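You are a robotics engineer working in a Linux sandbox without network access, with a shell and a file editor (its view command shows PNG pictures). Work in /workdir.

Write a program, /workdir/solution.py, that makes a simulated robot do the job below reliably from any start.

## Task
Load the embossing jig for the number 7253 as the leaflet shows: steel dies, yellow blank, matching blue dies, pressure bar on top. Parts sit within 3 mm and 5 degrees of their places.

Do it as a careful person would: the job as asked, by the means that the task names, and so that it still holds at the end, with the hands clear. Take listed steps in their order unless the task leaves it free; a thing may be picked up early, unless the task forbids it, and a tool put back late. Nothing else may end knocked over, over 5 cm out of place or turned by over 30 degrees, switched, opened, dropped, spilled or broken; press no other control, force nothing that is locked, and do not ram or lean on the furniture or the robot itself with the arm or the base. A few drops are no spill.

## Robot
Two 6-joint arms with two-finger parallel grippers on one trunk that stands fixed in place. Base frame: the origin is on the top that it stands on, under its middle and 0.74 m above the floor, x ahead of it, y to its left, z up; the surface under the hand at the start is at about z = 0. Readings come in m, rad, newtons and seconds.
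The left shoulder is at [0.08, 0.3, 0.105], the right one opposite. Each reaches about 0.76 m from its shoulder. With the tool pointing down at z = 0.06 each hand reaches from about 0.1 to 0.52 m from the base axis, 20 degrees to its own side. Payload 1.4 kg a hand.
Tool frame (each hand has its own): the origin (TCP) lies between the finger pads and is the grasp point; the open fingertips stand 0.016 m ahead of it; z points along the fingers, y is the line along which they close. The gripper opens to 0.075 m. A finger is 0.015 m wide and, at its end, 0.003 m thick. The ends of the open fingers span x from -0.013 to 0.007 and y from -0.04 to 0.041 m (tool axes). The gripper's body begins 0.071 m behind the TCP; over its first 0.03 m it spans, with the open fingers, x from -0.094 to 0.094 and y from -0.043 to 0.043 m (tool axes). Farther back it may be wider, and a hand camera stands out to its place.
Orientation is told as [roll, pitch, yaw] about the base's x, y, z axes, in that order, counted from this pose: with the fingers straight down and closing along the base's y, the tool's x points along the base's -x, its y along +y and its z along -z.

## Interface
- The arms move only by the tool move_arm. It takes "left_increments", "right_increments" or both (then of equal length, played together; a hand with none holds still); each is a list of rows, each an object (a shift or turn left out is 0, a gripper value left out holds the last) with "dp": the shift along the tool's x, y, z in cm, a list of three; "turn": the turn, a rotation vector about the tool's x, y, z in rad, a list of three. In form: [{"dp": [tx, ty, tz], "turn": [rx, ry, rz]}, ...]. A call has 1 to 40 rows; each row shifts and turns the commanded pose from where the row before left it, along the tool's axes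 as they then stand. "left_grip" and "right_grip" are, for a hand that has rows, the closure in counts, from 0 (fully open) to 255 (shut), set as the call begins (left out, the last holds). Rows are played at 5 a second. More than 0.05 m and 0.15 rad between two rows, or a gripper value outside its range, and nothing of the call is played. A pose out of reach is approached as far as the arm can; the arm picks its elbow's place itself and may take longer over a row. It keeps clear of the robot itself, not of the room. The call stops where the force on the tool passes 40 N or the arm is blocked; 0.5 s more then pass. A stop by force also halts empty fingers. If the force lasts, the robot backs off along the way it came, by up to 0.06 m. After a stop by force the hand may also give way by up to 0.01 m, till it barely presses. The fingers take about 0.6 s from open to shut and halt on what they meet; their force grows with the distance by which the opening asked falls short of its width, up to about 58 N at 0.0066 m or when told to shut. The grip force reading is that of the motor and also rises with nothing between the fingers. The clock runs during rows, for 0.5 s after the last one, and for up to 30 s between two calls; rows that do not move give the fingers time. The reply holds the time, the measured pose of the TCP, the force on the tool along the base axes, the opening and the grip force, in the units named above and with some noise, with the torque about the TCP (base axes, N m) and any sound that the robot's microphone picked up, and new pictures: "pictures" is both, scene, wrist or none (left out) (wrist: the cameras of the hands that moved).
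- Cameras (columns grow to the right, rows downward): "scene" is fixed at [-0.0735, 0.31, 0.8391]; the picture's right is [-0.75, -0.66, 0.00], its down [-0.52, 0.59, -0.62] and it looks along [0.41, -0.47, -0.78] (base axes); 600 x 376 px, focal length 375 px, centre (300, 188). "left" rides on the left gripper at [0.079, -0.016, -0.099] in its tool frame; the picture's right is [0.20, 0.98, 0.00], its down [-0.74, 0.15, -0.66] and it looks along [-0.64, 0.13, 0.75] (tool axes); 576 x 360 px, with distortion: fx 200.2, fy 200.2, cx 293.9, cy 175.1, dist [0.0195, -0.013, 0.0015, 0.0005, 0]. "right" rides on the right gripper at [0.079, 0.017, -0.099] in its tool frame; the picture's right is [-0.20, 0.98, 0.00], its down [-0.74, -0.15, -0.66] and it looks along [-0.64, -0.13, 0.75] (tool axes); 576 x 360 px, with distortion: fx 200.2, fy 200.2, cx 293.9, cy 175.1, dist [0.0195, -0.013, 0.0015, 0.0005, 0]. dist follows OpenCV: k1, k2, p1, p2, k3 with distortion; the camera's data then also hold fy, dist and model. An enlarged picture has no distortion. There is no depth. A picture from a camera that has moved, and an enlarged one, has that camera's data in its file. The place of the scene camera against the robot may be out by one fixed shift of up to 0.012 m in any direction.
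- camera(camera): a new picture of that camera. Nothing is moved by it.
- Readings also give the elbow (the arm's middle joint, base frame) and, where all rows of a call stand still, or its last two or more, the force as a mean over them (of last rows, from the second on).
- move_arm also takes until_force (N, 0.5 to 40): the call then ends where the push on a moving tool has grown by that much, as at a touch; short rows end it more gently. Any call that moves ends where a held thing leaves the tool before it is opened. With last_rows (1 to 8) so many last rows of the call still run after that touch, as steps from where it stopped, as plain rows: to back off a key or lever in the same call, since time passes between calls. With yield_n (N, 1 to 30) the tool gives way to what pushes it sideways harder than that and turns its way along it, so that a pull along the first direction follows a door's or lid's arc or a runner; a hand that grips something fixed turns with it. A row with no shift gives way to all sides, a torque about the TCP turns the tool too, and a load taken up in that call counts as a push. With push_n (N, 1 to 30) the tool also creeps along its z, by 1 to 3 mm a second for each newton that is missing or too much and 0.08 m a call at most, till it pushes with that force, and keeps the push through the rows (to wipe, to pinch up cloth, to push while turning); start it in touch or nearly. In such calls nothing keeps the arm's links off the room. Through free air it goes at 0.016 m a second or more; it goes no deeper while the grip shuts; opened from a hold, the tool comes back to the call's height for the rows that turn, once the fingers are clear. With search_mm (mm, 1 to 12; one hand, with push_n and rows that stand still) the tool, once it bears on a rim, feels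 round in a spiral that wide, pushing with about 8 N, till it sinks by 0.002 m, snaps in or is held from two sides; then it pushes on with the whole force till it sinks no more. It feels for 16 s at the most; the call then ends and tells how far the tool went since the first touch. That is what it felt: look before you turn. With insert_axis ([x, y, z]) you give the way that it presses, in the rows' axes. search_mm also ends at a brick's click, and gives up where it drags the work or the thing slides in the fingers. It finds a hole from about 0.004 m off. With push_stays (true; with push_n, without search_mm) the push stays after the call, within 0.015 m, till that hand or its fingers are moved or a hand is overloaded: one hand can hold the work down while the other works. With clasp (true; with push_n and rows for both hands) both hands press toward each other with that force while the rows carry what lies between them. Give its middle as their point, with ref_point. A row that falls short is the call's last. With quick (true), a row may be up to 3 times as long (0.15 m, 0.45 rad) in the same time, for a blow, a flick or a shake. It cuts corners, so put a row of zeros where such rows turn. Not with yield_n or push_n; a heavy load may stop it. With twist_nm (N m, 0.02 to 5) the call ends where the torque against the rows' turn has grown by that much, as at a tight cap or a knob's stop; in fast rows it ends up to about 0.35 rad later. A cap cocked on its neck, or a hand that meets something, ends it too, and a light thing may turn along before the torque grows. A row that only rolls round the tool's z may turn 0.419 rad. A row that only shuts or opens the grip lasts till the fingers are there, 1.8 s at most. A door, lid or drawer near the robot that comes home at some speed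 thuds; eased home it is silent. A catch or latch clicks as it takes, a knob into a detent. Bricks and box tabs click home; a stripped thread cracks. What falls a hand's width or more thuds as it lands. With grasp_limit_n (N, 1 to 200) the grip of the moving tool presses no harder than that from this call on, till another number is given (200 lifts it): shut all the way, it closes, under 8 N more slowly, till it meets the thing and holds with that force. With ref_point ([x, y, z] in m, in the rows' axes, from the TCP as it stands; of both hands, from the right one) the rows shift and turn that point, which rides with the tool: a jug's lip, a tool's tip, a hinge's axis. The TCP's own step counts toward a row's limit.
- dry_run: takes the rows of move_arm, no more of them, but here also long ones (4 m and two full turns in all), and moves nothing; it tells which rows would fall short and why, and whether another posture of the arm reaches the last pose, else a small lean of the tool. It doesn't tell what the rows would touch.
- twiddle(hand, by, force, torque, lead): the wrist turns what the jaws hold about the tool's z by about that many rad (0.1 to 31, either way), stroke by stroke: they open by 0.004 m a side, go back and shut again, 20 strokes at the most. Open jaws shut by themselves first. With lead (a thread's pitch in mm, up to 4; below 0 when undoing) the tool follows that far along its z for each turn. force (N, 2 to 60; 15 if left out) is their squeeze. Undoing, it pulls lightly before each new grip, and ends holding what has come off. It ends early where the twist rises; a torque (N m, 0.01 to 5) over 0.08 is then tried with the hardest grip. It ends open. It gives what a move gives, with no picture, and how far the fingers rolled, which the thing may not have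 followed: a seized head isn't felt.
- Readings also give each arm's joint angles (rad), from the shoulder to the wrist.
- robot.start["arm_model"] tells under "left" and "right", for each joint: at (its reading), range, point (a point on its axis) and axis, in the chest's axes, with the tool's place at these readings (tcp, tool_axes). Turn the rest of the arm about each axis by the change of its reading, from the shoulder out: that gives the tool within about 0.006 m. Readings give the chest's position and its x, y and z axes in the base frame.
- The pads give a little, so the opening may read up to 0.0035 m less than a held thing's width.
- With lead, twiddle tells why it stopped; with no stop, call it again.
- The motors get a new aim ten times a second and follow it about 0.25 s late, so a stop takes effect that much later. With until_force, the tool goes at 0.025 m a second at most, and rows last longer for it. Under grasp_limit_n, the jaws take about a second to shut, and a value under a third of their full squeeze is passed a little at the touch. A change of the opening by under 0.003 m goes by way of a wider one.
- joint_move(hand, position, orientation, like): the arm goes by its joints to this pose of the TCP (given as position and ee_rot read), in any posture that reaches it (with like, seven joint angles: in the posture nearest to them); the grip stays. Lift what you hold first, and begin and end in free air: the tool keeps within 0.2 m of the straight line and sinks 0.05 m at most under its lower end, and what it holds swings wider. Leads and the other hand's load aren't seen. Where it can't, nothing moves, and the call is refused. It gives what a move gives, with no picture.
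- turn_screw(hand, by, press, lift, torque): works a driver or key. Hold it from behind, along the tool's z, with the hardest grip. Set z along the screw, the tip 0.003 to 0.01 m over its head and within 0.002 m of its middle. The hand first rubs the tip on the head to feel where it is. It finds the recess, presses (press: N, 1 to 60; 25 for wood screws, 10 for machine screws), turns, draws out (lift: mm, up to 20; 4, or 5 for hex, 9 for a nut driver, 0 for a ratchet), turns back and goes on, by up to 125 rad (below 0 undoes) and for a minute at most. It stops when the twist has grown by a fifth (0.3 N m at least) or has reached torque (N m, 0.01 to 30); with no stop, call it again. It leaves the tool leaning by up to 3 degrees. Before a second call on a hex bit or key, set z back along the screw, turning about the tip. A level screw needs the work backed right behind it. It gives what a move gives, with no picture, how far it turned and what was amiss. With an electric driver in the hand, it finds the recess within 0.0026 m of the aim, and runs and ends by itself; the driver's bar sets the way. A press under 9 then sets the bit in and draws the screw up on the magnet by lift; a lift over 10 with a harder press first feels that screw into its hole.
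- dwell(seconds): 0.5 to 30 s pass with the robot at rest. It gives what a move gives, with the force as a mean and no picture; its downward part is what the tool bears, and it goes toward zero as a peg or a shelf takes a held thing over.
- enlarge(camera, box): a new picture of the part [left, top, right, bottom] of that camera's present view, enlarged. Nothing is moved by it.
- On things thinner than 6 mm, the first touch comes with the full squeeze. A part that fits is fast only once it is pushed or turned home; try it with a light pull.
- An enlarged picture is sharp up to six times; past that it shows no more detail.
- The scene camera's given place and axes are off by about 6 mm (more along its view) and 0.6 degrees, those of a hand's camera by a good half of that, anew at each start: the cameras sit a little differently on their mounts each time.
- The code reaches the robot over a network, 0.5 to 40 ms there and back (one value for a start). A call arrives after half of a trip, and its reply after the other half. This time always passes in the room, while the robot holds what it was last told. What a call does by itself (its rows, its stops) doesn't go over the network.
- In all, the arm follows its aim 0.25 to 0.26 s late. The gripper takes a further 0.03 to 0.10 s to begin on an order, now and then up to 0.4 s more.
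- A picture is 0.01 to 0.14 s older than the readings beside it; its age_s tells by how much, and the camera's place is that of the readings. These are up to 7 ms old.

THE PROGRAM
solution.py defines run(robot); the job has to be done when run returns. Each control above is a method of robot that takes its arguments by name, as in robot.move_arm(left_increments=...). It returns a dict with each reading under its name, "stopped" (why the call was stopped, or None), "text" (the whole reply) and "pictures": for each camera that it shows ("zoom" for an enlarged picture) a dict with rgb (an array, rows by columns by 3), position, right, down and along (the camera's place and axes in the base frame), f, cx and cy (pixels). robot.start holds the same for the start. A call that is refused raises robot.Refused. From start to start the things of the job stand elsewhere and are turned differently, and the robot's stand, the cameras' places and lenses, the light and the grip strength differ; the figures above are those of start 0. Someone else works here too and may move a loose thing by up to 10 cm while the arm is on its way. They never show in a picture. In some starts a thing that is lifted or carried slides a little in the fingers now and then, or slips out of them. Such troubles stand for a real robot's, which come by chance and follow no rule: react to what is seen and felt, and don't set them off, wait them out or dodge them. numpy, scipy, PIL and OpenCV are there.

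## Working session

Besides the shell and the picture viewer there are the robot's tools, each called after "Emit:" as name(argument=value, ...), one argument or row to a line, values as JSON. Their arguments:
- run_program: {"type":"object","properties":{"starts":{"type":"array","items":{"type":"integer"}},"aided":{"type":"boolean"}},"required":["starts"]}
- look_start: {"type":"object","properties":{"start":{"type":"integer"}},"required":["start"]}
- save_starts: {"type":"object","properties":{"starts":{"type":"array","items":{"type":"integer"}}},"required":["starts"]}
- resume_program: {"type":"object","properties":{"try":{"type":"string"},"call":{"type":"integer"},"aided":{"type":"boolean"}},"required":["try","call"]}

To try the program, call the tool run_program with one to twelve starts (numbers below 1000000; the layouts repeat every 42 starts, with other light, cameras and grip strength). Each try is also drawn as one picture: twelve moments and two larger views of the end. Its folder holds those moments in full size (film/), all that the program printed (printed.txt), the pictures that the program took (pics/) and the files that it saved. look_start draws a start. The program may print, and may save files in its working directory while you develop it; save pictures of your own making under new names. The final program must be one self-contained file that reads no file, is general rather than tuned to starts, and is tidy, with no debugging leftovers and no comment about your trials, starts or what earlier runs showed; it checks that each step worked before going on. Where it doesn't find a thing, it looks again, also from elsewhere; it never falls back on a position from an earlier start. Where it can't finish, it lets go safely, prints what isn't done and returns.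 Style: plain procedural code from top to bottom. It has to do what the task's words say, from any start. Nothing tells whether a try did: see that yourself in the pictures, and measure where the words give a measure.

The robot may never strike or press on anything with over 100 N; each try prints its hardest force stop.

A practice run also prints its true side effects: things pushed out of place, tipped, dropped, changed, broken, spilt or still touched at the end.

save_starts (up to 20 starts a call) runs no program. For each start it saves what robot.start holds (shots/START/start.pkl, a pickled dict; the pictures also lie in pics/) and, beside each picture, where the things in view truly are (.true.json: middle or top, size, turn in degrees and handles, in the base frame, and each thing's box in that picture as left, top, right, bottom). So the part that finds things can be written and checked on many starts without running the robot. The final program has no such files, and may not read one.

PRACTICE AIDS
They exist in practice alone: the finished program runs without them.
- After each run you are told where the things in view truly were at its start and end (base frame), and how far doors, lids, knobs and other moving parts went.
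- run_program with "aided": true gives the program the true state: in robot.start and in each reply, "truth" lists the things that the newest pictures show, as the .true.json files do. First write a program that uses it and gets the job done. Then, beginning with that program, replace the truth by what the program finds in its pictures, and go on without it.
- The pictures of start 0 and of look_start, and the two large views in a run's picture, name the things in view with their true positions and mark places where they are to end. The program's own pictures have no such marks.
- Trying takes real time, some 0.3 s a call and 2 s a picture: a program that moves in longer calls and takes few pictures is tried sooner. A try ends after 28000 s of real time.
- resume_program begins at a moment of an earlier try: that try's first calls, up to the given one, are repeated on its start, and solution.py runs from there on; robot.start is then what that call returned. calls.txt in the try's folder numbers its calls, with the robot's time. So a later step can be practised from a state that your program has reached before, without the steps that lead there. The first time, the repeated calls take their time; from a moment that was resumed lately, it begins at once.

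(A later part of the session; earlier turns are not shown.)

```bash
cd /workdir/dev; cat src/c_motion.py src/d_plan.py
```

```text
# ---------------------------------------------------------------- the robot's state

class Trouble(Exception):
    """A step has not worked."""


def read_pose(reading, hand):
    return pose(Rotation.from_euler('xyz', reading[hand + '_ee_rot']).as_matrix() @ DOWN, reading[hand + '_position'])


def new_bot(robot):
    """All that the program knows. model holds eight joint errors for each arm, then the jig's x, y and yaw."""
    start = robot.start
    bot = SimpleNamespace(robot=robot, reading=start, arms={}, lenses={}, things={}, loaded={}, held=None, failed=[],
                          duds=[], model=np.zeros(19), doubt=np.diag(np.square(([0.035] * 6 + [0.015] * 2) * 2 + [1, 1, 3])),
                          floor=np.zeros(FLOOR.shape[:2], np.float32))
    for camera, picture in start['pictures'].items():
        bot.lenses[camera] = SimpleNamespace(pose=picture_pose(picture), f=picture['f'], cast=np.zeros(2),
                                             centre=np.array([picture['cx'], picture['cy']]),
                                             size=np.array(picture['rgb'].shape[1::-1]))
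    for hand in HANDS:
        tool = read_pose(start, hand)
        bot.arms[hand] = SimpleNamespace(command=tool, side=np.zeros(6), trim=np.zeros(6), parked=False,
                                         mount=inverse(tool) @ bot.lenses[hand].pose)
    return bot


def joint_errors(model, hand, joints):
    """How far the true joints are from their readings: fixed offsets, and the sag under the arm's weight."""
    errors = model[8 * HANDS.index(hand):][:8]
    forearm = FOREARM * np.sin(joints[1] + joints[2] - KINK)
    return errors[:6] + [0, errors[6] * (2 * UPPER_ARM * np.sin(joints[1]) + forearm), errors[7] * forearm, 0, 0, 0]


def read_joints(bot, hand):
    return joints_for(hand, read_pose(bot.reading, hand))


def tool_pose(bot, hand, model=None):
    joints = read_joints(bot, hand)
    return forward(hand, joints + joint_errors(bot.model if model is None else model, hand, joints))


def motor_joints(bot, hand, tool):
    joints = joints_for(hand, tool)
    return joints - joint_errors(bot.model, hand, joints)


def leeway(bot, hand, tool):
    """The angle by which the joints keep off their limits at this pose; below zero it is out of reach."""
    joints = motor_joints(bot, hand, tool)
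    return min((joints - LIMITS[:, 0]).min(), (LIMITS[:, 1] - joints).min(), joints_for(hand, tool)[2] - LIMITS[2, 0])


def opening(bot, hand):
    return bot.reading[hand + '_gripper_width']


def learn(bot, hand, name, found, z):
    """Corrects the joint errors by the sight of a thing that lies level at height z; the jig also keeps its place.

    Returns the thing's pose under the corrected errors.
    """
    in_tool = inverse(tool_pose(bot, hand)) @ found.pose

    def misfit(model):
        frame = tool_pose(bot, hand, model) @ in_tool
        return np.r_[frame[:2, 3] - model[16:18], frame[2, 3] - z, -frame[1, 2], frame[0, 2],
                     wrap(yaw_of(frame) - model[18])]

    used = list(range(6)) if name == 'jig' else [2, 3, 4]
    noise = (4 * found.error + np.diag(np.square([0.0012] * 3 + [0.005] * 3)))[np.ix_(used, used)]
    slopes = np.transpose([misfit(bot.model + 1e-5 * e) - misfit(bot.model) for e in np.eye(19)])[used] / 1e-5
    error = misfit(bot.model)[used]

    def surprise():
        return error @ np.linalg.solve(slopes @ bot.doubt @ slopes.T + noise, error)

    if name == 'jig' and surprise() > 25:
        bot.doubt[16:, 16:] += np.eye(3)
    if surprise() < 40:
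        gain = bot.doubt @ slopes.T @ np.linalg.inv(slopes @ bot.doubt @ slopes.T + noise)
        bot.model, bot.doubt = bot.model - gain @ error, bot.doubt - gain @ slopes @ bot.doubt
        bot.doubt += np.diag(np.square([0.0004] * 16 + [0.0003, 0.0003, 0.001]))
    return tool_pose(bot, hand) @ in_tool


def look(bot, camera, points=None):
    """A new view from a camera: all that it sees, or enlarged so that it just shows these points."""
    lens = bot.lenses[camera]
    if camera in HANDS:
        lens.pose = tool_pose(bot, camera) @ bot.arms[camera].mount
    middle, half = lens.size / 2, lens.size / 2
    if points is not None:
        pixels = np.clip(project(lens, points), 0, lens.size)
        half = half * np.clip((np.ptp(pixels, axis=0) / lens.size).max(), 1 / 6, 1)
        middle = np.clip((pixels.min(0) + pixels.max(0)) / 2, half, lens.size - half)
    box = [int(value) for value in np.round([*(middle - half), *(middle + half)])]
    view = make_view(bot.robot.enlarge(camera=camera, box=box)['pictures']['zoom'], lens.pose, lens.cast)
    view.clear[:3], view.clear[-3:], view.clear[:, :3], view.clear[:, -3:] = 0, 0, 0, 0
    if camera in HANDS:
        cover_hand(view, tool_pose(bot, camera), opening(bot, camera))
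    return view


# ---------------------------------------------------------------- moving

def between(start, goal, step, angle):
    """Poses along the straight way to the goal, the goal included."""
    shift, turn = goal[:3, 3] - start[:3, 3], turn_of(inverse(start) @ goal)
    count = max(1, int(np.ceil(max(np.linalg.norm(shift) / step, np.linalg.norm(turn) / angle))))
    return [pose(start[:3, :3] @ rotation(turn * s), start[:3, 3] + shift * s) for s in np.arange(1, count + 1) / count]


def row_to(start, goal):
    step = inverse(start) @ goal
    return {'dp': (100 * step[:3, 3]).tolist(), 'turn': turn_of(step).tolist()}


def play(bot, hand, rows, width=None, **options):
    if width is not None:
        options[hand + '_grip'] = int(round(255 * (1 - np.clip(width, 0, OPEN) / OPEN)))
    bot.arms[hand].parked = False
    for first in range(0, len(rows), 40):
        bot.reading = bot.robot.move_arm(**{hand + '_increments': rows[first:first + 40]}, **options)
        if bot.reading['stopped']:
            bot.arms[hand].command = read_pose(bot.reading, hand)
            raise Trouble(f"the {hand} arm was stopped: {bot.reading['stopped']}")


def move(bot, hand, goals, width=None, step=0.03, rest=1, free=True):
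    """Takes the tool through the goals, leading each joint by its friction. In free air it learns what else lags."""
    arm, here, last, rows = bot.arms[hand], tool_pose(bot, hand), read_joints(bot, hand), []
    for goal in goals:
        for frame in between(here, goal, step, 0.12):
            wanted = motor_joints(bot, hand, frame)
            arm.side, last = np.clip(arm.side + (wanted - last) / 0.0015, -1, 1), wanted
            for command in between(arm.command, forward(hand, wanted + arm.trim + FRICTION * arm.side), 0.045, 0.145):
                rows.append(row_to(arm.command, command))
                arm.command = command
        here = goal
    play(bot, hand, rows + [{}] * rest, width)
    if free:
        if distance(tool_pose(bot, hand), here) > 0.025:
            arm.command, arm.trim = read_pose(bot.reading, hand), np.zeros(6)
            raise Trouble(f'the {hand} arm has not got to its goal')
        arm.trim = np.clip(arm.trim + 0.7 * (last - read_joints(bot, hand)), -0.025, 0.025)


def distance(a, b):
    return np.linalg.norm(a[:3, 3] - b[:3, 3])


def lower(bot, hand, goal, step):
    """Comes down on the upright through the goal step by step, so that friction keeps each joint on one side."""
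    height = max(tool_pose(bot, hand)[2, 3] - goal[2, 3], 0)
    for rest in np.linspace(height, 0, int(np.ceil(height / step)) + 1)[1:]:
        if tool_pose(bot, hand)[2, 3] - goal[2, 3] > rest + 0.0005:
            move(bot, hand, [raised(goal, rest)], step=0.012)


def sink(bot, hand, goal):
    """Goes down toward the goal until it is there or rests on something, pressing only lightly."""
    lead = 0.008
    while lead < 0.015:
        height = tool_pose(bot, hand)[2, 3] - goal[2, 3]
        if height < 0.002:
            return
        move(bot, hand, [raised(goal, max(height - lead, 0.007 - lead))], step=0.003, rest=2, free=False)
        if tool_pose(bot, hand)[2, 3] - goal[2, 3] > height - 0.0015:
            lead += 0.005


def lift(bot, hand, height):
    """Raises the hand, straight up as far as the arm reaches."""
    here = tool_pose(bot, hand)
    move(bot, hand, [within_reach(bot, hand, raised(here, height * s)) for s in (0.1, 0.4, 0.7, 1)], step=0.008)


def grip(bot, hand, width, **options):
    play(bot, hand, [{}] * 5, width, **options)


# ---------------------------------------------------------------- keeping clear

CELL = 0.004
FLOOR = ground((0.4, 0), (0.6, 1.0), CELL, 0)


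def cells(points):
    return np.clip(np.round((points[..., :2] - FLOOR[0, 0, :2]) / CELL).astype(np.int32), 0,
                   np.array(FLOOR.shape[1::-1], np.int32) - 1)


def stamp(heights, points, height):
    area = cv2.fillConvexPoly(np.zeros(heights.shape, np.uint8), cv2.convexHull(cells(points)), 1) > 0
    heights[area] = np.maximum(heights[area], height)
    return area


def map_floor(bot, views):
    """The heights of all that is not part of the job: low for any other thing, tall for the white leaflet."""
    table, white = (np.max([overhead(view, view.maps[colour], FLOOR) for view in views], 0) > 0.5
                    for colour in ('table', 'white'))
    other = (~table).astype(np.uint8)
    for name, frame in bot.things.items():
        other[stamp(np.zeros(table.shape), apply(frame, corners(name, 0.014)), 0)] = 0
    other = cv2.morphologyEx(other, cv2.MORPH_OPEN, disc(5))
    sheet = cv2.morphologyEx((other & white).astype(np.uint8), cv2.MORPH_CLOSE, disc(13)) & other
    sheet = cv2.morphologyEx(sheet, cv2.MORPH_OPEN, disc(23))
    bot.floor = np.maximum(0.028 * other, np.minimum(3 * CELL * cv2.distanceTransform(sheet, cv2.DIST_L2, 3), 0.27))
    bot.floor = bot.floor.astype(np.float32)
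    for place, radius, height in ((BASE['left'], 0.04, 0.15), (BASE['right'], 0.04, 0.15), (np.zeros(3), 0.03, 0.6)):
        bot.floor[np.linalg.norm(FLOOR[..., :2] - place[:2], axis=2) < radius] = height


def obstacles(bot, without, margin):
    """A map of the heights of all things but these, each widened by the margin."""
    heights = bot.floor.copy()
    frames = {name: frame for name, frame in bot.things.items() if name not in without}
    if 'jig' in frames:
        frames.update({name: frames['jig'] @ seat for name, seat in bot.loaded.items()})
        for x, y, radius, _, top in PINS:
            stamp(heights, apply(frames['jig'], np.c_[rectangle(radius, radius) + [x, y], np.zeros(4)]), FEET + top)
    for name, frame in frames.items():
        box = apply(frame, corners(name))
        stamp(heights, box, box[:, 2].max() + RELIEF)
    return cv2.dilate(heights, disc(2 * round(margin / CELL) + 1))


def hand_points(width):
    """Points on the fingers, the gripper's body and the camera, in the tool's frame."""
    sections = [(0.013, -0.006, 0.003, 0.003), (0.0, -0.013, 0.009, 0.007), (-0.02, -0.02, 0.015, 0.014),
                (-0.045, -0.035, 0.022, 0.025)]
    fingers = [(x, side * (width / 2 + y), z) for z, back, front, thick in sections
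               for side in (-1, 1) for x in (back, (back + front) / 2, front) for y in (0, thick)]
    return np.array(fingers + list(product(np.linspace(-0.094, 0.094, 13), np.linspace(-0.045, 0.045, 7), [-0.071])))


def part_points(name):
    width, length, _ = SIZE[kind_of(name)]
    return ground((0, 0), (width / 2, length / 2), min(width / 4, 0.009), 0).reshape(-1, 3)


def clearance(heights, points):
    at = cells(points)
    return (points[:, 2] - heights[at[:, 1], at[:, 0]]).min()


def radius_of(hand, frame):
    return np.linalg.norm(frame[:2, 3] - BASE[hand][:2])


def at_radius(hand, frame, radius):
    out = unit(np.r_[frame[:2, 3] - BASE[hand][:2], 0]) * (radius - radius_of(hand, frame))
    return pose(frame[:3, :3], frame[:3, 3] + out)


def within_reach(bot, hand, frame):
    """The pose, drawn toward the arm's base as far as it takes."""
    for pull in np.arange(0, 0.2, 0.005):
        nearer = at_radius(hand, frame, radius_of(hand, frame) - pull)
        if leeway(bot, hand, nearer) > 0.03:
            return nearer
    return frame


def levelled(tool, held):
    """The tool's pose, tilted so that the part that it holds is level."""
    up = (tool @ held)[:3, 2]
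    return pose(rotation(unit(np.cross(up, [0, 0, 1])) * np.arccos(np.clip(up[2], -1, 1))) @ tool[:3, :3], tool[:3, 3])


def upper_hull(values):
    hull = []
    for i, value in enumerate(values):
        while len(hull) > 1 and ((values[hull[-1]] - values[hull[-2]]) * (i - hull[-2])
                                 <= (value - values[hull[-2]]) * (hull[-1] - hull[-2])):
            hull.pop()
        hull.append(i)
    return np.interp(np.arange(len(values)), hull, values[hull])


def route(bot, hand, start, goal, width, name=None, held=None):
    """Poses that take the hand, and a part held level, over the obstacles and no higher; None if there is no way."""
    body = hand_points(width) if name is None else np.vstack([hand_points(width), apply(held, part_points(name))])
    first, last = joints_for(hand, start), joints_for(hand, goal)
    count = 2 + int(np.max(abs(last - first) * [25, 25, 25, 15, 15, 10]))
    swing = [forward(hand, first + s * (last - first)) for s in np.linspace(0, 1, count)]
    if name is not None and tilt_of(goal @ held) < 0.1:
        swing = [levelled(frame, held) for frame in swing]
    for margin, aside in ((0.02, 0.012), (0.012, 0.008), (0.005, 0.004)):
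        heights = obstacles(bot, [name], aside)
        for widest in (1.0, 0.48, 0.42, 0.36, 0.3, 0.24):
            arc = [at_radius(hand, frame, np.clip(radius_of(hand, frame), 0.17, widest)) for frame in swing]
            path = [start] + between(start, arc[0], 0.012, 0.1) + arc[1:] + between(arc[-1], goal, 0.012, 0.1)
            z = np.array([frame[2, 3] for frame in path])
            lowest = z + [margin - clearance(heights, apply(frame, body)) for frame in path]
            lifts = np.maximum(upper_hull(lowest) - z, 0)
            path = [raised(frame, lift) for frame, lift in zip(path, lifts)]
            if max(lifts[0], lifts[-1]) < 0.07 and all(leeway(bot, hand, frame) > 0.012 for frame in path[1:]):
                return path + [goal]
    return None


def thinned(path, step):
    """The path with poses about a step apart, slower and with a halt at either end."""
    kept = [path[0], path[0]]
    for i, frame in enumerate(path[1:-2], 1):
        stride = step * min(1, 0.3 + 0.15 * min(i, len(path) - 2 - i))
        if distance(kept[-1], frame) > stride or np.linalg.norm(turn_of(inverse(kept[-1]) @ frame)) > 3.5 * stride:
            kept.append(frame)
    return kept + [path[-2], path[-2], path[-1]]


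def clear_of_robot(bot, hand, path):
    """Whether the robot itself lets the arm follow a path."""
    poses = [bot.arms[hand].command] + [forward(hand, motor_joints(bot, hand, path[i]))
                                        for i in np.unique(np.linspace(0, len(path) - 1, 20).astype(int))]
    reply = bot.robot.dry_run(**{hand + '_increments': [row_to(a, b) for a, b in zip(poses, poses[1:])]})
    return 'fall short' not in reply['text']


def travel(bot, hand, goal, width=None):
    load = (bot.held.name, bot.held.pose) if bot.held and bot.held.hand == hand else ()
    path = route(bot, hand, tool_pose(bot, hand), goal, max(opening(bot, hand), width or 0), *load)
    if path is None:
        raise Trouble(f'the {hand} arm has no clear way')
    move(bot, hand, thinned(path, 0.016 if load else 0.022), width, step=0.04)


def park(bot, hand):
    if not bot.arms[hand].parked:
        travel(bot, hand, forward(hand, [1.1 * SIDE[hand], -0.15, 1.65, 1.35, 0, 0]))
        bot.arms[hand].parked = True


def other_hand(hand):
    return HANDS[1 - HANDS.index(hand)]


# ---------------------------------------------------------------- choosing grasps and places

FINGERTIP, FINGERTIP_RADIUS, HOVER = np.array([-0.002, 0, 0.009]), 0.007, 0.016


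@lru_cache(None)
def grasps(kind):
    """The ways to hold a part, the plainest first: the tool's pose in the part's frame and how wide it opens.

    The blank is held off its middle, so that the camera sees its end, and the bar tilted so that it sees a hole.
    """
    width, length, _ = SIZE[kind]
    die, shifts, found = kind in DIES, {'blank': [0.05], 'bar': [-0.004]}.get(kind, [0, 0.018]), []
    for quarter, pitch, lean, skew, shift in product((1, 3, 0, 2), (0, 10, -10, 20, -20, 28, 35, 40, 44),
                                                     (0, 6, -6, 12, -12), (0, 15, -15, 30, -30), shifts):
        across, aside = quarter % 2 == 1, shift - shifts[0]
        if (not die and (skew or not across)) or (not across and (skew or aside or lean)):
            continue
        span = width / np.cos(np.radians(skew)) + 0.02 * np.tan(np.radians(abs(skew))) if across else length
        wide, slant = min(span + 0.02, OPEN), np.sin(np.radians(abs(lean)))
        low = -0.0045 - slant * span / 2 if kind == 'blank' else max(0.0035, 0.002 + slant * wide / 2)
        heading = rz(quarter * np.pi / 2)
        axes = heading @ rz(np.radians(skew)) @ rx(np.radians(lean)) @ ry(-np.radians(pitch)) @ DOWN
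        tool = pose(axes, heading @ [-shift, 0, low + FINGERTIP_RADIUS] - axes @ FINGERTIP)
        cost = ((pitch + 2) / 18) ** 2 + abs(lean) / 4 + abs(skew) / 6 + aside / 0.005 + (0 if across else 2)
        found.append(SimpleNamespace(cost=cost + (kind == 'bar') * 3 * ramp(pitch, 10, -10), tool=tool, wide=wide,
                                     span=width if across else length,
                                     square=not (skew or aside or (lean and kind != 'blank'))))
    return sorted(found, key=lambda grasp: grasp.cost)


def tops_for(name):
    """The heights at which a part passes the tops of posts or pins on its way down."""
    return {'bar': [POST_TOP], 'blank': [POST_TOP, PIN_TOP]}.get(name, [PIN_TOP])


def in_jig(name, slot, held):
    """The tool's pose in the jig's frame that seats the part. The blank goes in with the fingertips level."""
    if name == 'blank':
        lean = np.arctan2(held[1, 2], held[1, 0])
        lean = lean - np.pi * round(lean / np.pi)
        slot = raised(slot, SIZE['blank'][0] / 2 * abs(np.sin(lean))) @ pose(ry(lean))
    return slot @ inverse(held)


def slot_for(bot, hand, name, held, spare=0.04):
    """(cost, slot) for the best way to put a part that is held so into the jig, or None."""
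    options = []
    for slot in slots(name):
        seated = in_jig(name, slot, held)
        if abs(seated[0 if kind_of(name) in DIES else 1, 1]) < 0.97 or seated[2, 2] > -np.cos(0.53):
            continue
        tool = bot.things['jig'] @ seated
        room = min(leeway(bot, hand, raised(tool, up)) for up in (0, tops_for(name)[0] - slot[2, 3] + HOVER))
        if room > spare and clearance(bot.floor, apply(tool, hand_points(0.04))) > 0.005:
            options.append((0.1 / room + 2 * ramp(radius_of(hand, tool), 0.2, 0.12), slot))
    return min(options, key=lambda option: option[0], default=None)


def pick_cost(bot, hand, name, frame, grasp, heights):
    """What it costs to take a part at this pose with this grasp, or None where that can't be done."""
    tool = frame @ grasp.tool
    room = leeway(bot, hand, tool)
    if room < 0.025 or leeway(bot, hand, raised(tool, 0.022)) < 0.015:
        return None
    points = apply(tool, hand_points(grasp.wide))
    gap = min(clearance(heights, points) + 0.002, clearance(heights, points[points[:, 2] > 0.02]))
    if gap < -0.03:
        return None
    used = sum(name == other and hand == arm and grasp is tried for other, arm, tried in bot.failed)
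    return (grasp.cost + 0.05 / room + 2 * ramp(radius_of(hand, tool), 0.2, 0.12) + 3 * used
            + (30 - 1000 * gap if gap < 0 else 0))


def direct_grasps(bot, name):
    """(cost, hand, grasp, slot) for the grasps with which a hand can put the part into the jig."""
    found = []
    for hand, grasp in product(HANDS, grasps(kind_of(name))):
        place = slot_for(bot, hand, name, inverse(grasp.tool)) if grasp.square else None
        if place:
            found.append((place[0], hand, grasp, place[1]))
    return found


def resting_places(bot, hand, name, held):
    """Free places on the table for a held part, best first by how well it can be taken from there to the jig."""
    wide, near = obstacles(bot, [name], 0.022), obstacles(bot, [name], 0.004)
    onward = sorted(direct_grasps(bot, name), key=lambda way: way[0] + way[2].cost)
    onward = [way for arm in HANDS for way in [way for way in onward if way[1] == arm][:6]]
    footprint, body, places = part_points(name), hand_points(0.06), []
    for x, y, yaw in product(np.arange(0.14, 0.58, 0.03), np.arange(-0.6, 0.61, 0.03), np.arange(12) * np.pi / 6):
        frame = lying(x, y, 0, yaw)
        tool = frame @ inverse(held)
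        if not 0.2 < radius_of(hand, frame) < 0.56 or clearance(wide, apply(frame, footprint)) < 0:
            continue
        if leeway(bot, hand, raised(tool, 0.04)) < 0.06 or leeway(bot, hand, tool) < 0.06:
            continue
        if clearance(near, apply(raised(tool, 0.004), body)) < 0:
            continue
        costs = [(cost, pick_cost(bot, arm, name, frame, grasp, near)) for cost, arm, grasp, _ in onward
                 if radius_of(arm, frame) < 0.58]
        cost = min([a + b for a, b in costs if b is not None], default=50)
        places.append((cost + 3 * distance(frame, bot.things[name]) + 2 * distance(frame, bot.things['jig']), frame))
    return [frame for _, frame in sorted(places, key=lambda place: place[0])]


def over_slot(bot, name, slot, held, height=None):
    """The tool's pose that holds the part over its slot at a height in the jig's frame, or clear of the pins."""
    height = tops_for(name)[0] + HOVER if height is None else height
    return raised(bot.things['jig'] @ in_jig(name, slot, held), height - slot[2, 3])


def viewpoint(bot, hand, name, grasp):
    """A pose above a grasp from which the camera sees the whole part."""
    tool = bot.things[name] @ grasp.tool
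    if kind_of(name) in DIES:
        return within_reach(bot, hand, raised(tool, 0.04))
    tool, ahead = raised(tool, 0.07), unit(tool[:3, 0] * [1, 1, 0])
    beyond = apply(inverse(tool) @ bot.things[name], corners(name))[:, 0].max() - 0.04
    return within_reach(bot, hand, pose(tool[:3, :3], tool[:3, 3] + ahead * max(beyond, 0) / (ahead @ tool[:3, 0])))


def choose_grasp(bot, name):
    """The hand, the grasp and the way to it: straight on to the jig if that is easy, else by way of the table."""
    frame, heights, options = bot.things[name], obstacles(bot, [name], 0.004), []
    direct = {(hand, id(grasp)): (cost, slot) for cost, hand, grasp, slot in direct_grasps(bot, name)}
    for hand, grasp in product(HANDS, grasps(kind_of(name))):
        cost = pick_cost(bot, hand, name, frame, grasp, heights) if radius_of(hand, frame) < 0.75 else None
        if cost is not None:
            onward, slot = direct.get((hand, id(grasp)), (40 if name == 'blank' else 6, None))
            options.append((cost + onward, hand, grasp, slot))
    for _, hand, grasp, slot in sorted(options, key=lambda option: option[0])[:40]:
        tool, held = frame @ grasp.tool, inverse(grasp.tool)
        above = within_reach(bot, hand, raised(tool, 0.04))
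        if slot is not None and not route(bot, hand, above, over_slot(bot, name, slot, held), grasp.span, name, held):
            continue
        path = route(bot, hand, tool_pose(bot, hand), viewpoint(bot, hand, name, grasp), grasp.wide)
        if path:
            park(bot, other_hand(hand))
            if clear_of_robot(bot, hand, path + [tool]):
                return hand, grasp
    raise Trouble(f'no hand can take the {name} where it lies')
```

```bash
cd /workdir/dev; cat src/e_job.py
```

```text
# ---------------------------------------------------------------- looking round

ON_TABLE = [0.03, 0.03, 0.008, 0.02, 0.02, 0.3]
ANYHOW = [0.03, 0.03, 0.03, 0.08, 0.08, 0.3]
# Rounds of a search: the side to which the hand is swung, the turns of the arm's base, the hand's pitch.
ROUNDS = [(1, (1.2, 0.65, 0.1, -0.45), -0.3), (-1, (0.6, 0.1, -0.4, -0.9), -0.5), (1, (1.6, 0.9, 0.35, -0.2), -0.6)]


def rest_height(name):
    return {'jig': FEET, 'blank': BATTEN}.get(name, 0.0)


def swing_to(bot, hand, joints):
    """Goes to a posture high above all things by way of the joints; an empty hand opens."""
    start, width = read_joints(bot, hand), None if bot.held and bot.held.hand == hand else OPEN
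    path = [start + s * (joints - start) for s in np.linspace(0, 1, 2 + int(8 * abs(joints - start).max()))]
    move(bot, hand, [forward(hand, q + joint_errors(bot.model, hand, q)) for q in path[1:]], width, step=0.04, rest=2)


def lookout(base, side, shoulder=-0.3, pitch=-0.3):
    """A high posture with the hand swung to one side so that its camera looks down."""
    return np.array([base, shoulder, np.pi + pitch - shoulder - 1.45, 1.45, -0.62 * side, 1.57 * side])


def rise(bot, hand):
    """Lifts the hand above all things, drawing it in first."""
    if tool_pose(bot, hand)[2, 3] < 0.1:
        park(bot, hand)
    if tool_pose(bot, hand)[2, 3] < 0.2:
        joints = read_joints(bot, hand)
        swing_to(bot, hand, np.r_[joints[0], -0.45, 1.75, 1.45, 0, joints[5]])


def stand_by(bot, hand):
    """Takes a hand out of the other one's way and view."""
    if not bot.arms[hand].parked:
        rise(bot, hand)
        swing_to(bot, hand, np.array([1.1 * SIDE[hand], -0.45, 1.75, 1.45, 0, 0]))
        bot.arms[hand].parked = True


def find_mount(bot, hand):
    """Corrects the camera's place on the hand by where it sees the two fingertips."""
    arm, rays = bot.arms[hand], {}
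    for base in (0.0, 0.4, -0.3, 0.7, 0.2, -0.5, 0.55):
        swing_to(bot, hand, lookout(base * SIDE[hand], SIDE[hand]))
        tips = {side: np.array([0.006, side * (opening(bot, hand) / 2 + 0.002), 0.013]) for side in (-1, 1)}
        tool = tool_pose(bot, hand)
        view = look(bot, hand, apply(tool, [tips[-1] - [0, 0.025, 0], tips[1] + [0, 0.025, 0]]))
        for side, tip in tips.items():
            ray = fingertip(view, apply(tool, tip))
            if ray is not None:
                rays[side] = np.eye(3) - np.outer(*[arm.mount[:3, :3] @ ray] * 2)
        if len(rays) == 2:
            place = np.linalg.solve(sum(rays.values()), sum(rays[side] @ tips[side] for side in rays))
            if np.linalg.norm(place - arm.mount[:3, 3]) < 0.016:
                arm.mount = pose(arm.mount[:3, :3], place)
                return
            rays = {}
    print(f'The {hand} camera has not seen its fingertips; its place is taken as given.')


def screens_for(bot, name):
    """The parts that may stand between a camera and this thing."""
    screens = {other: frame for other, frame in bot.things.items() if other not in (name, 'jig')}
    if name != 'jig' and 'jig' in bot.things:
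        screens.update({other: bot.things['jig'] @ seat for other, seat in bot.loaded.items() if other != name})
    return {other: frame for other, frame in screens.items()
            if name not in bot.things or distance(frame, bot.things[name]) < 0.3}


def fit_thing(bot, views, name, guess, spread, doubt):
    return fit(views, name, guess, spread, doubt, bot.loaded if name == 'jig' else {}, screens_for(bot, name))


def fit_around(bot, views, name, guess, spread, doubt, rings=2):
    """Fits from the guess and, as long as the fit is poor, from places ever farther round it."""
    fits = []
    for x, y in sorted(product(range(-rings, rings + 1), repeat=2), key=np.linalg.norm):
        fits.append(fit_thing(bot, views, name, guess @ pose(place=[x * doubt, y * doubt, 0]), spread, doubt))
        if fits[-1].quality > 0.62:
            break
    return max(fits, key=lambda found: found.quality)


def laid_down(view, name, frame):
    """A pose seen from afar, moved along the line of sight to the height at which the thing lies."""
    eye, top, z = view.pose[:3, 3], frame[:3, 3] + [0, 0, SIZE[kind_of(name)][2]], rest_height(name)
    x, y, _ = top + (top - eye) * (z - frame[2, 3]) / (top[2] - eye[2])
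    return lying(x, y, z, yaw_of(frame))


def identify(view, kind, spot):
    """The name of the die that lies near a spot and its fit, or None twice."""
    name, guess = die_guess(view, kind, spot)
    agreement, name, guess = read_digit(view, kind, fit([view], name, guess, ON_TABLE, 0.005).pose)
    found = fit([view], name, guess, ON_TABLE, 0.003)
    return (name, found) if agreement > 0.65 and found.quality > 0.4 else (None, None)


def scan(bot, camera, wanted):
    """Looks for those of the wanted things that are missing in what one camera sees now; returns that view."""
    wide = look(bot, camera)
    missing = [name for name in wanted if name not in bot.things]
    for name in [name for name in missing if name in ('jig', 'blank', 'bar')]:
        fits, close = [], None
        for guess in long_guesses(wide, name, rest_height(name)):
            if close is None or distance(guess, fits[-1].pose) > 0.03:
                close = look(bot, camera, apply(guess, corners(name, 0.025)))
            fits.append(fit_thing(bot, [close], name, guess, ANYHOW, 0.012))
        best = max(fits, key=lambda found: found.quality, default=None)
        if best and best.quality > 0.6:
            bot.things[name] = laid_down(wide, name, best.pose)
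    for kind in sorted({kind_of(name) for name in missing} & set(DIES)):
        for spot in die_spots(wide, kind):
            known = [frame[:3, 3] for name, frame in bot.things.items() if kind_of(name) in DIES]
            if any(np.linalg.norm(place[:2] - spot[:2]) < 0.035 for place in known) or is_dud(bot, spot):
                continue
            close = look(bot, camera, spot + np.array(list(product((-0.055, 0.055), (-0.055, 0.055), (0.01,)))))
            name, found = identify(close, kind, spot)
            if name and name not in bot.loaded:
                bot.things[name] = laid_down(close, name, found.pose)
            else:
                bot.duds.append(spot)
            if all(name in bot.things for name in missing if kind_of(name) == kind):
                break
    return wide


def is_dud(bot, spot):
    """Whether a spot is on the robot or has twice been looked at in vain."""
    on_robot = spot[0] < 0.1 and not 0.06 < abs(spot[1]) < 0.15 and abs(spot[1]) < 0.44
    return on_robot or sum(np.linalg.norm(dud - spot) < 0.025 for dud in bot.duds) > 1


def sweep(bot, wanted, thorough=False):
    """Looks over the table from above, hand after hand, and with the scene camera; returns the hands' views."""
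    views = []
    for side, bases, pitch in ROUNDS:
        bot.duds = []
        for hand in HANDS:
            stand_by(bot, other_hand(hand))
            rise(bot, hand)
            for base in bases:
                swing_to(bot, hand, lookout(base * SIDE[hand], side * SIDE[hand], pitch=pitch))
                views.append(scan(bot, hand, wanted))
                if not thorough and all(name in bot.things for name in wanted):
                    return views
        if not all(name in bot.things for name in wanted):
            scan(bot, 'scene', wanted)
        if all(name in bot.things for name in wanted):
            break
    return views


def find(bot, name):
    if name not in bot.things:
        scan(bot, 'scene', [name])
    if name not in bot.things:
        sweep(bot, [name])
    if name not in bot.things:
        raise Trouble(f'the {name} is nowhere to be seen')


def calibrate(bot, hand):
    """Learns the arm's joint errors from views of the jig out of several high postures."""
    for side, shoulder in ((1, -0.45), (1, 0.15), (-1, 0.0), (-1, -0.45)):
        options = []
        for base, pitch, tilt in product(np.arange(-1.0, 1.3, 0.1), (-0.25, -0.45, -0.65), (0.35, 0.6, 0.85)):
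            joints = lookout(base * SIDE[hand], side * SIDE[hand], shoulder, pitch)
            joints[4] = np.sign(joints[4]) * tilt
            tool = forward(hand, joints)
            seen = apply(inverse(tool @ bot.arms[hand].mount), bot.things['jig'][:3, 3])
            if tool[2, 3] > 0.3 and np.linalg.norm(tool[:2, 3]) > 0.17:
                options.append((np.linalg.norm(unit(seen) - [0, -0.33, 0.94]) + 0.5 * seen[2], tuple(joints)))
        swing_to(bot, hand, np.array(min(options)[1]))
        wide = look(bot, hand)
        guesses = [guess for guess in long_guesses(wide, 'jig', FEET) if np.cos(yaw_of(guess) - yaw_of(bot.things['jig'])) > 0]
        guess = min(guesses, key=lambda frame: distance(frame, bot.things['jig']), default=bot.things['jig'])
        close = look(bot, hand, apply(guess, corners('jig', 0.025)))
        found = fit_around(bot, [close], 'jig', long_match(close, 'jig', guess), ANYHOW, 0.012, 1)
        if found.quality > 0.6:
            bot.things['jig'] = learn(bot, hand, 'jig', found, FEET)
    stand_by(bot, hand)


def survey(bot):
    """Finds the jig, calibrates both arms on it, then finds the parts and maps all else."""
    for hand in HANDS:
        rise(bot, hand)
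        find_mount(bot, hand)
        stand_by(bot, hand)
    find(bot, 'jig')
    for hand in HANDS:
        calibrate(bot, hand)
    map_floor(bot, sweep(bot, ORDER, thorough=True))
```

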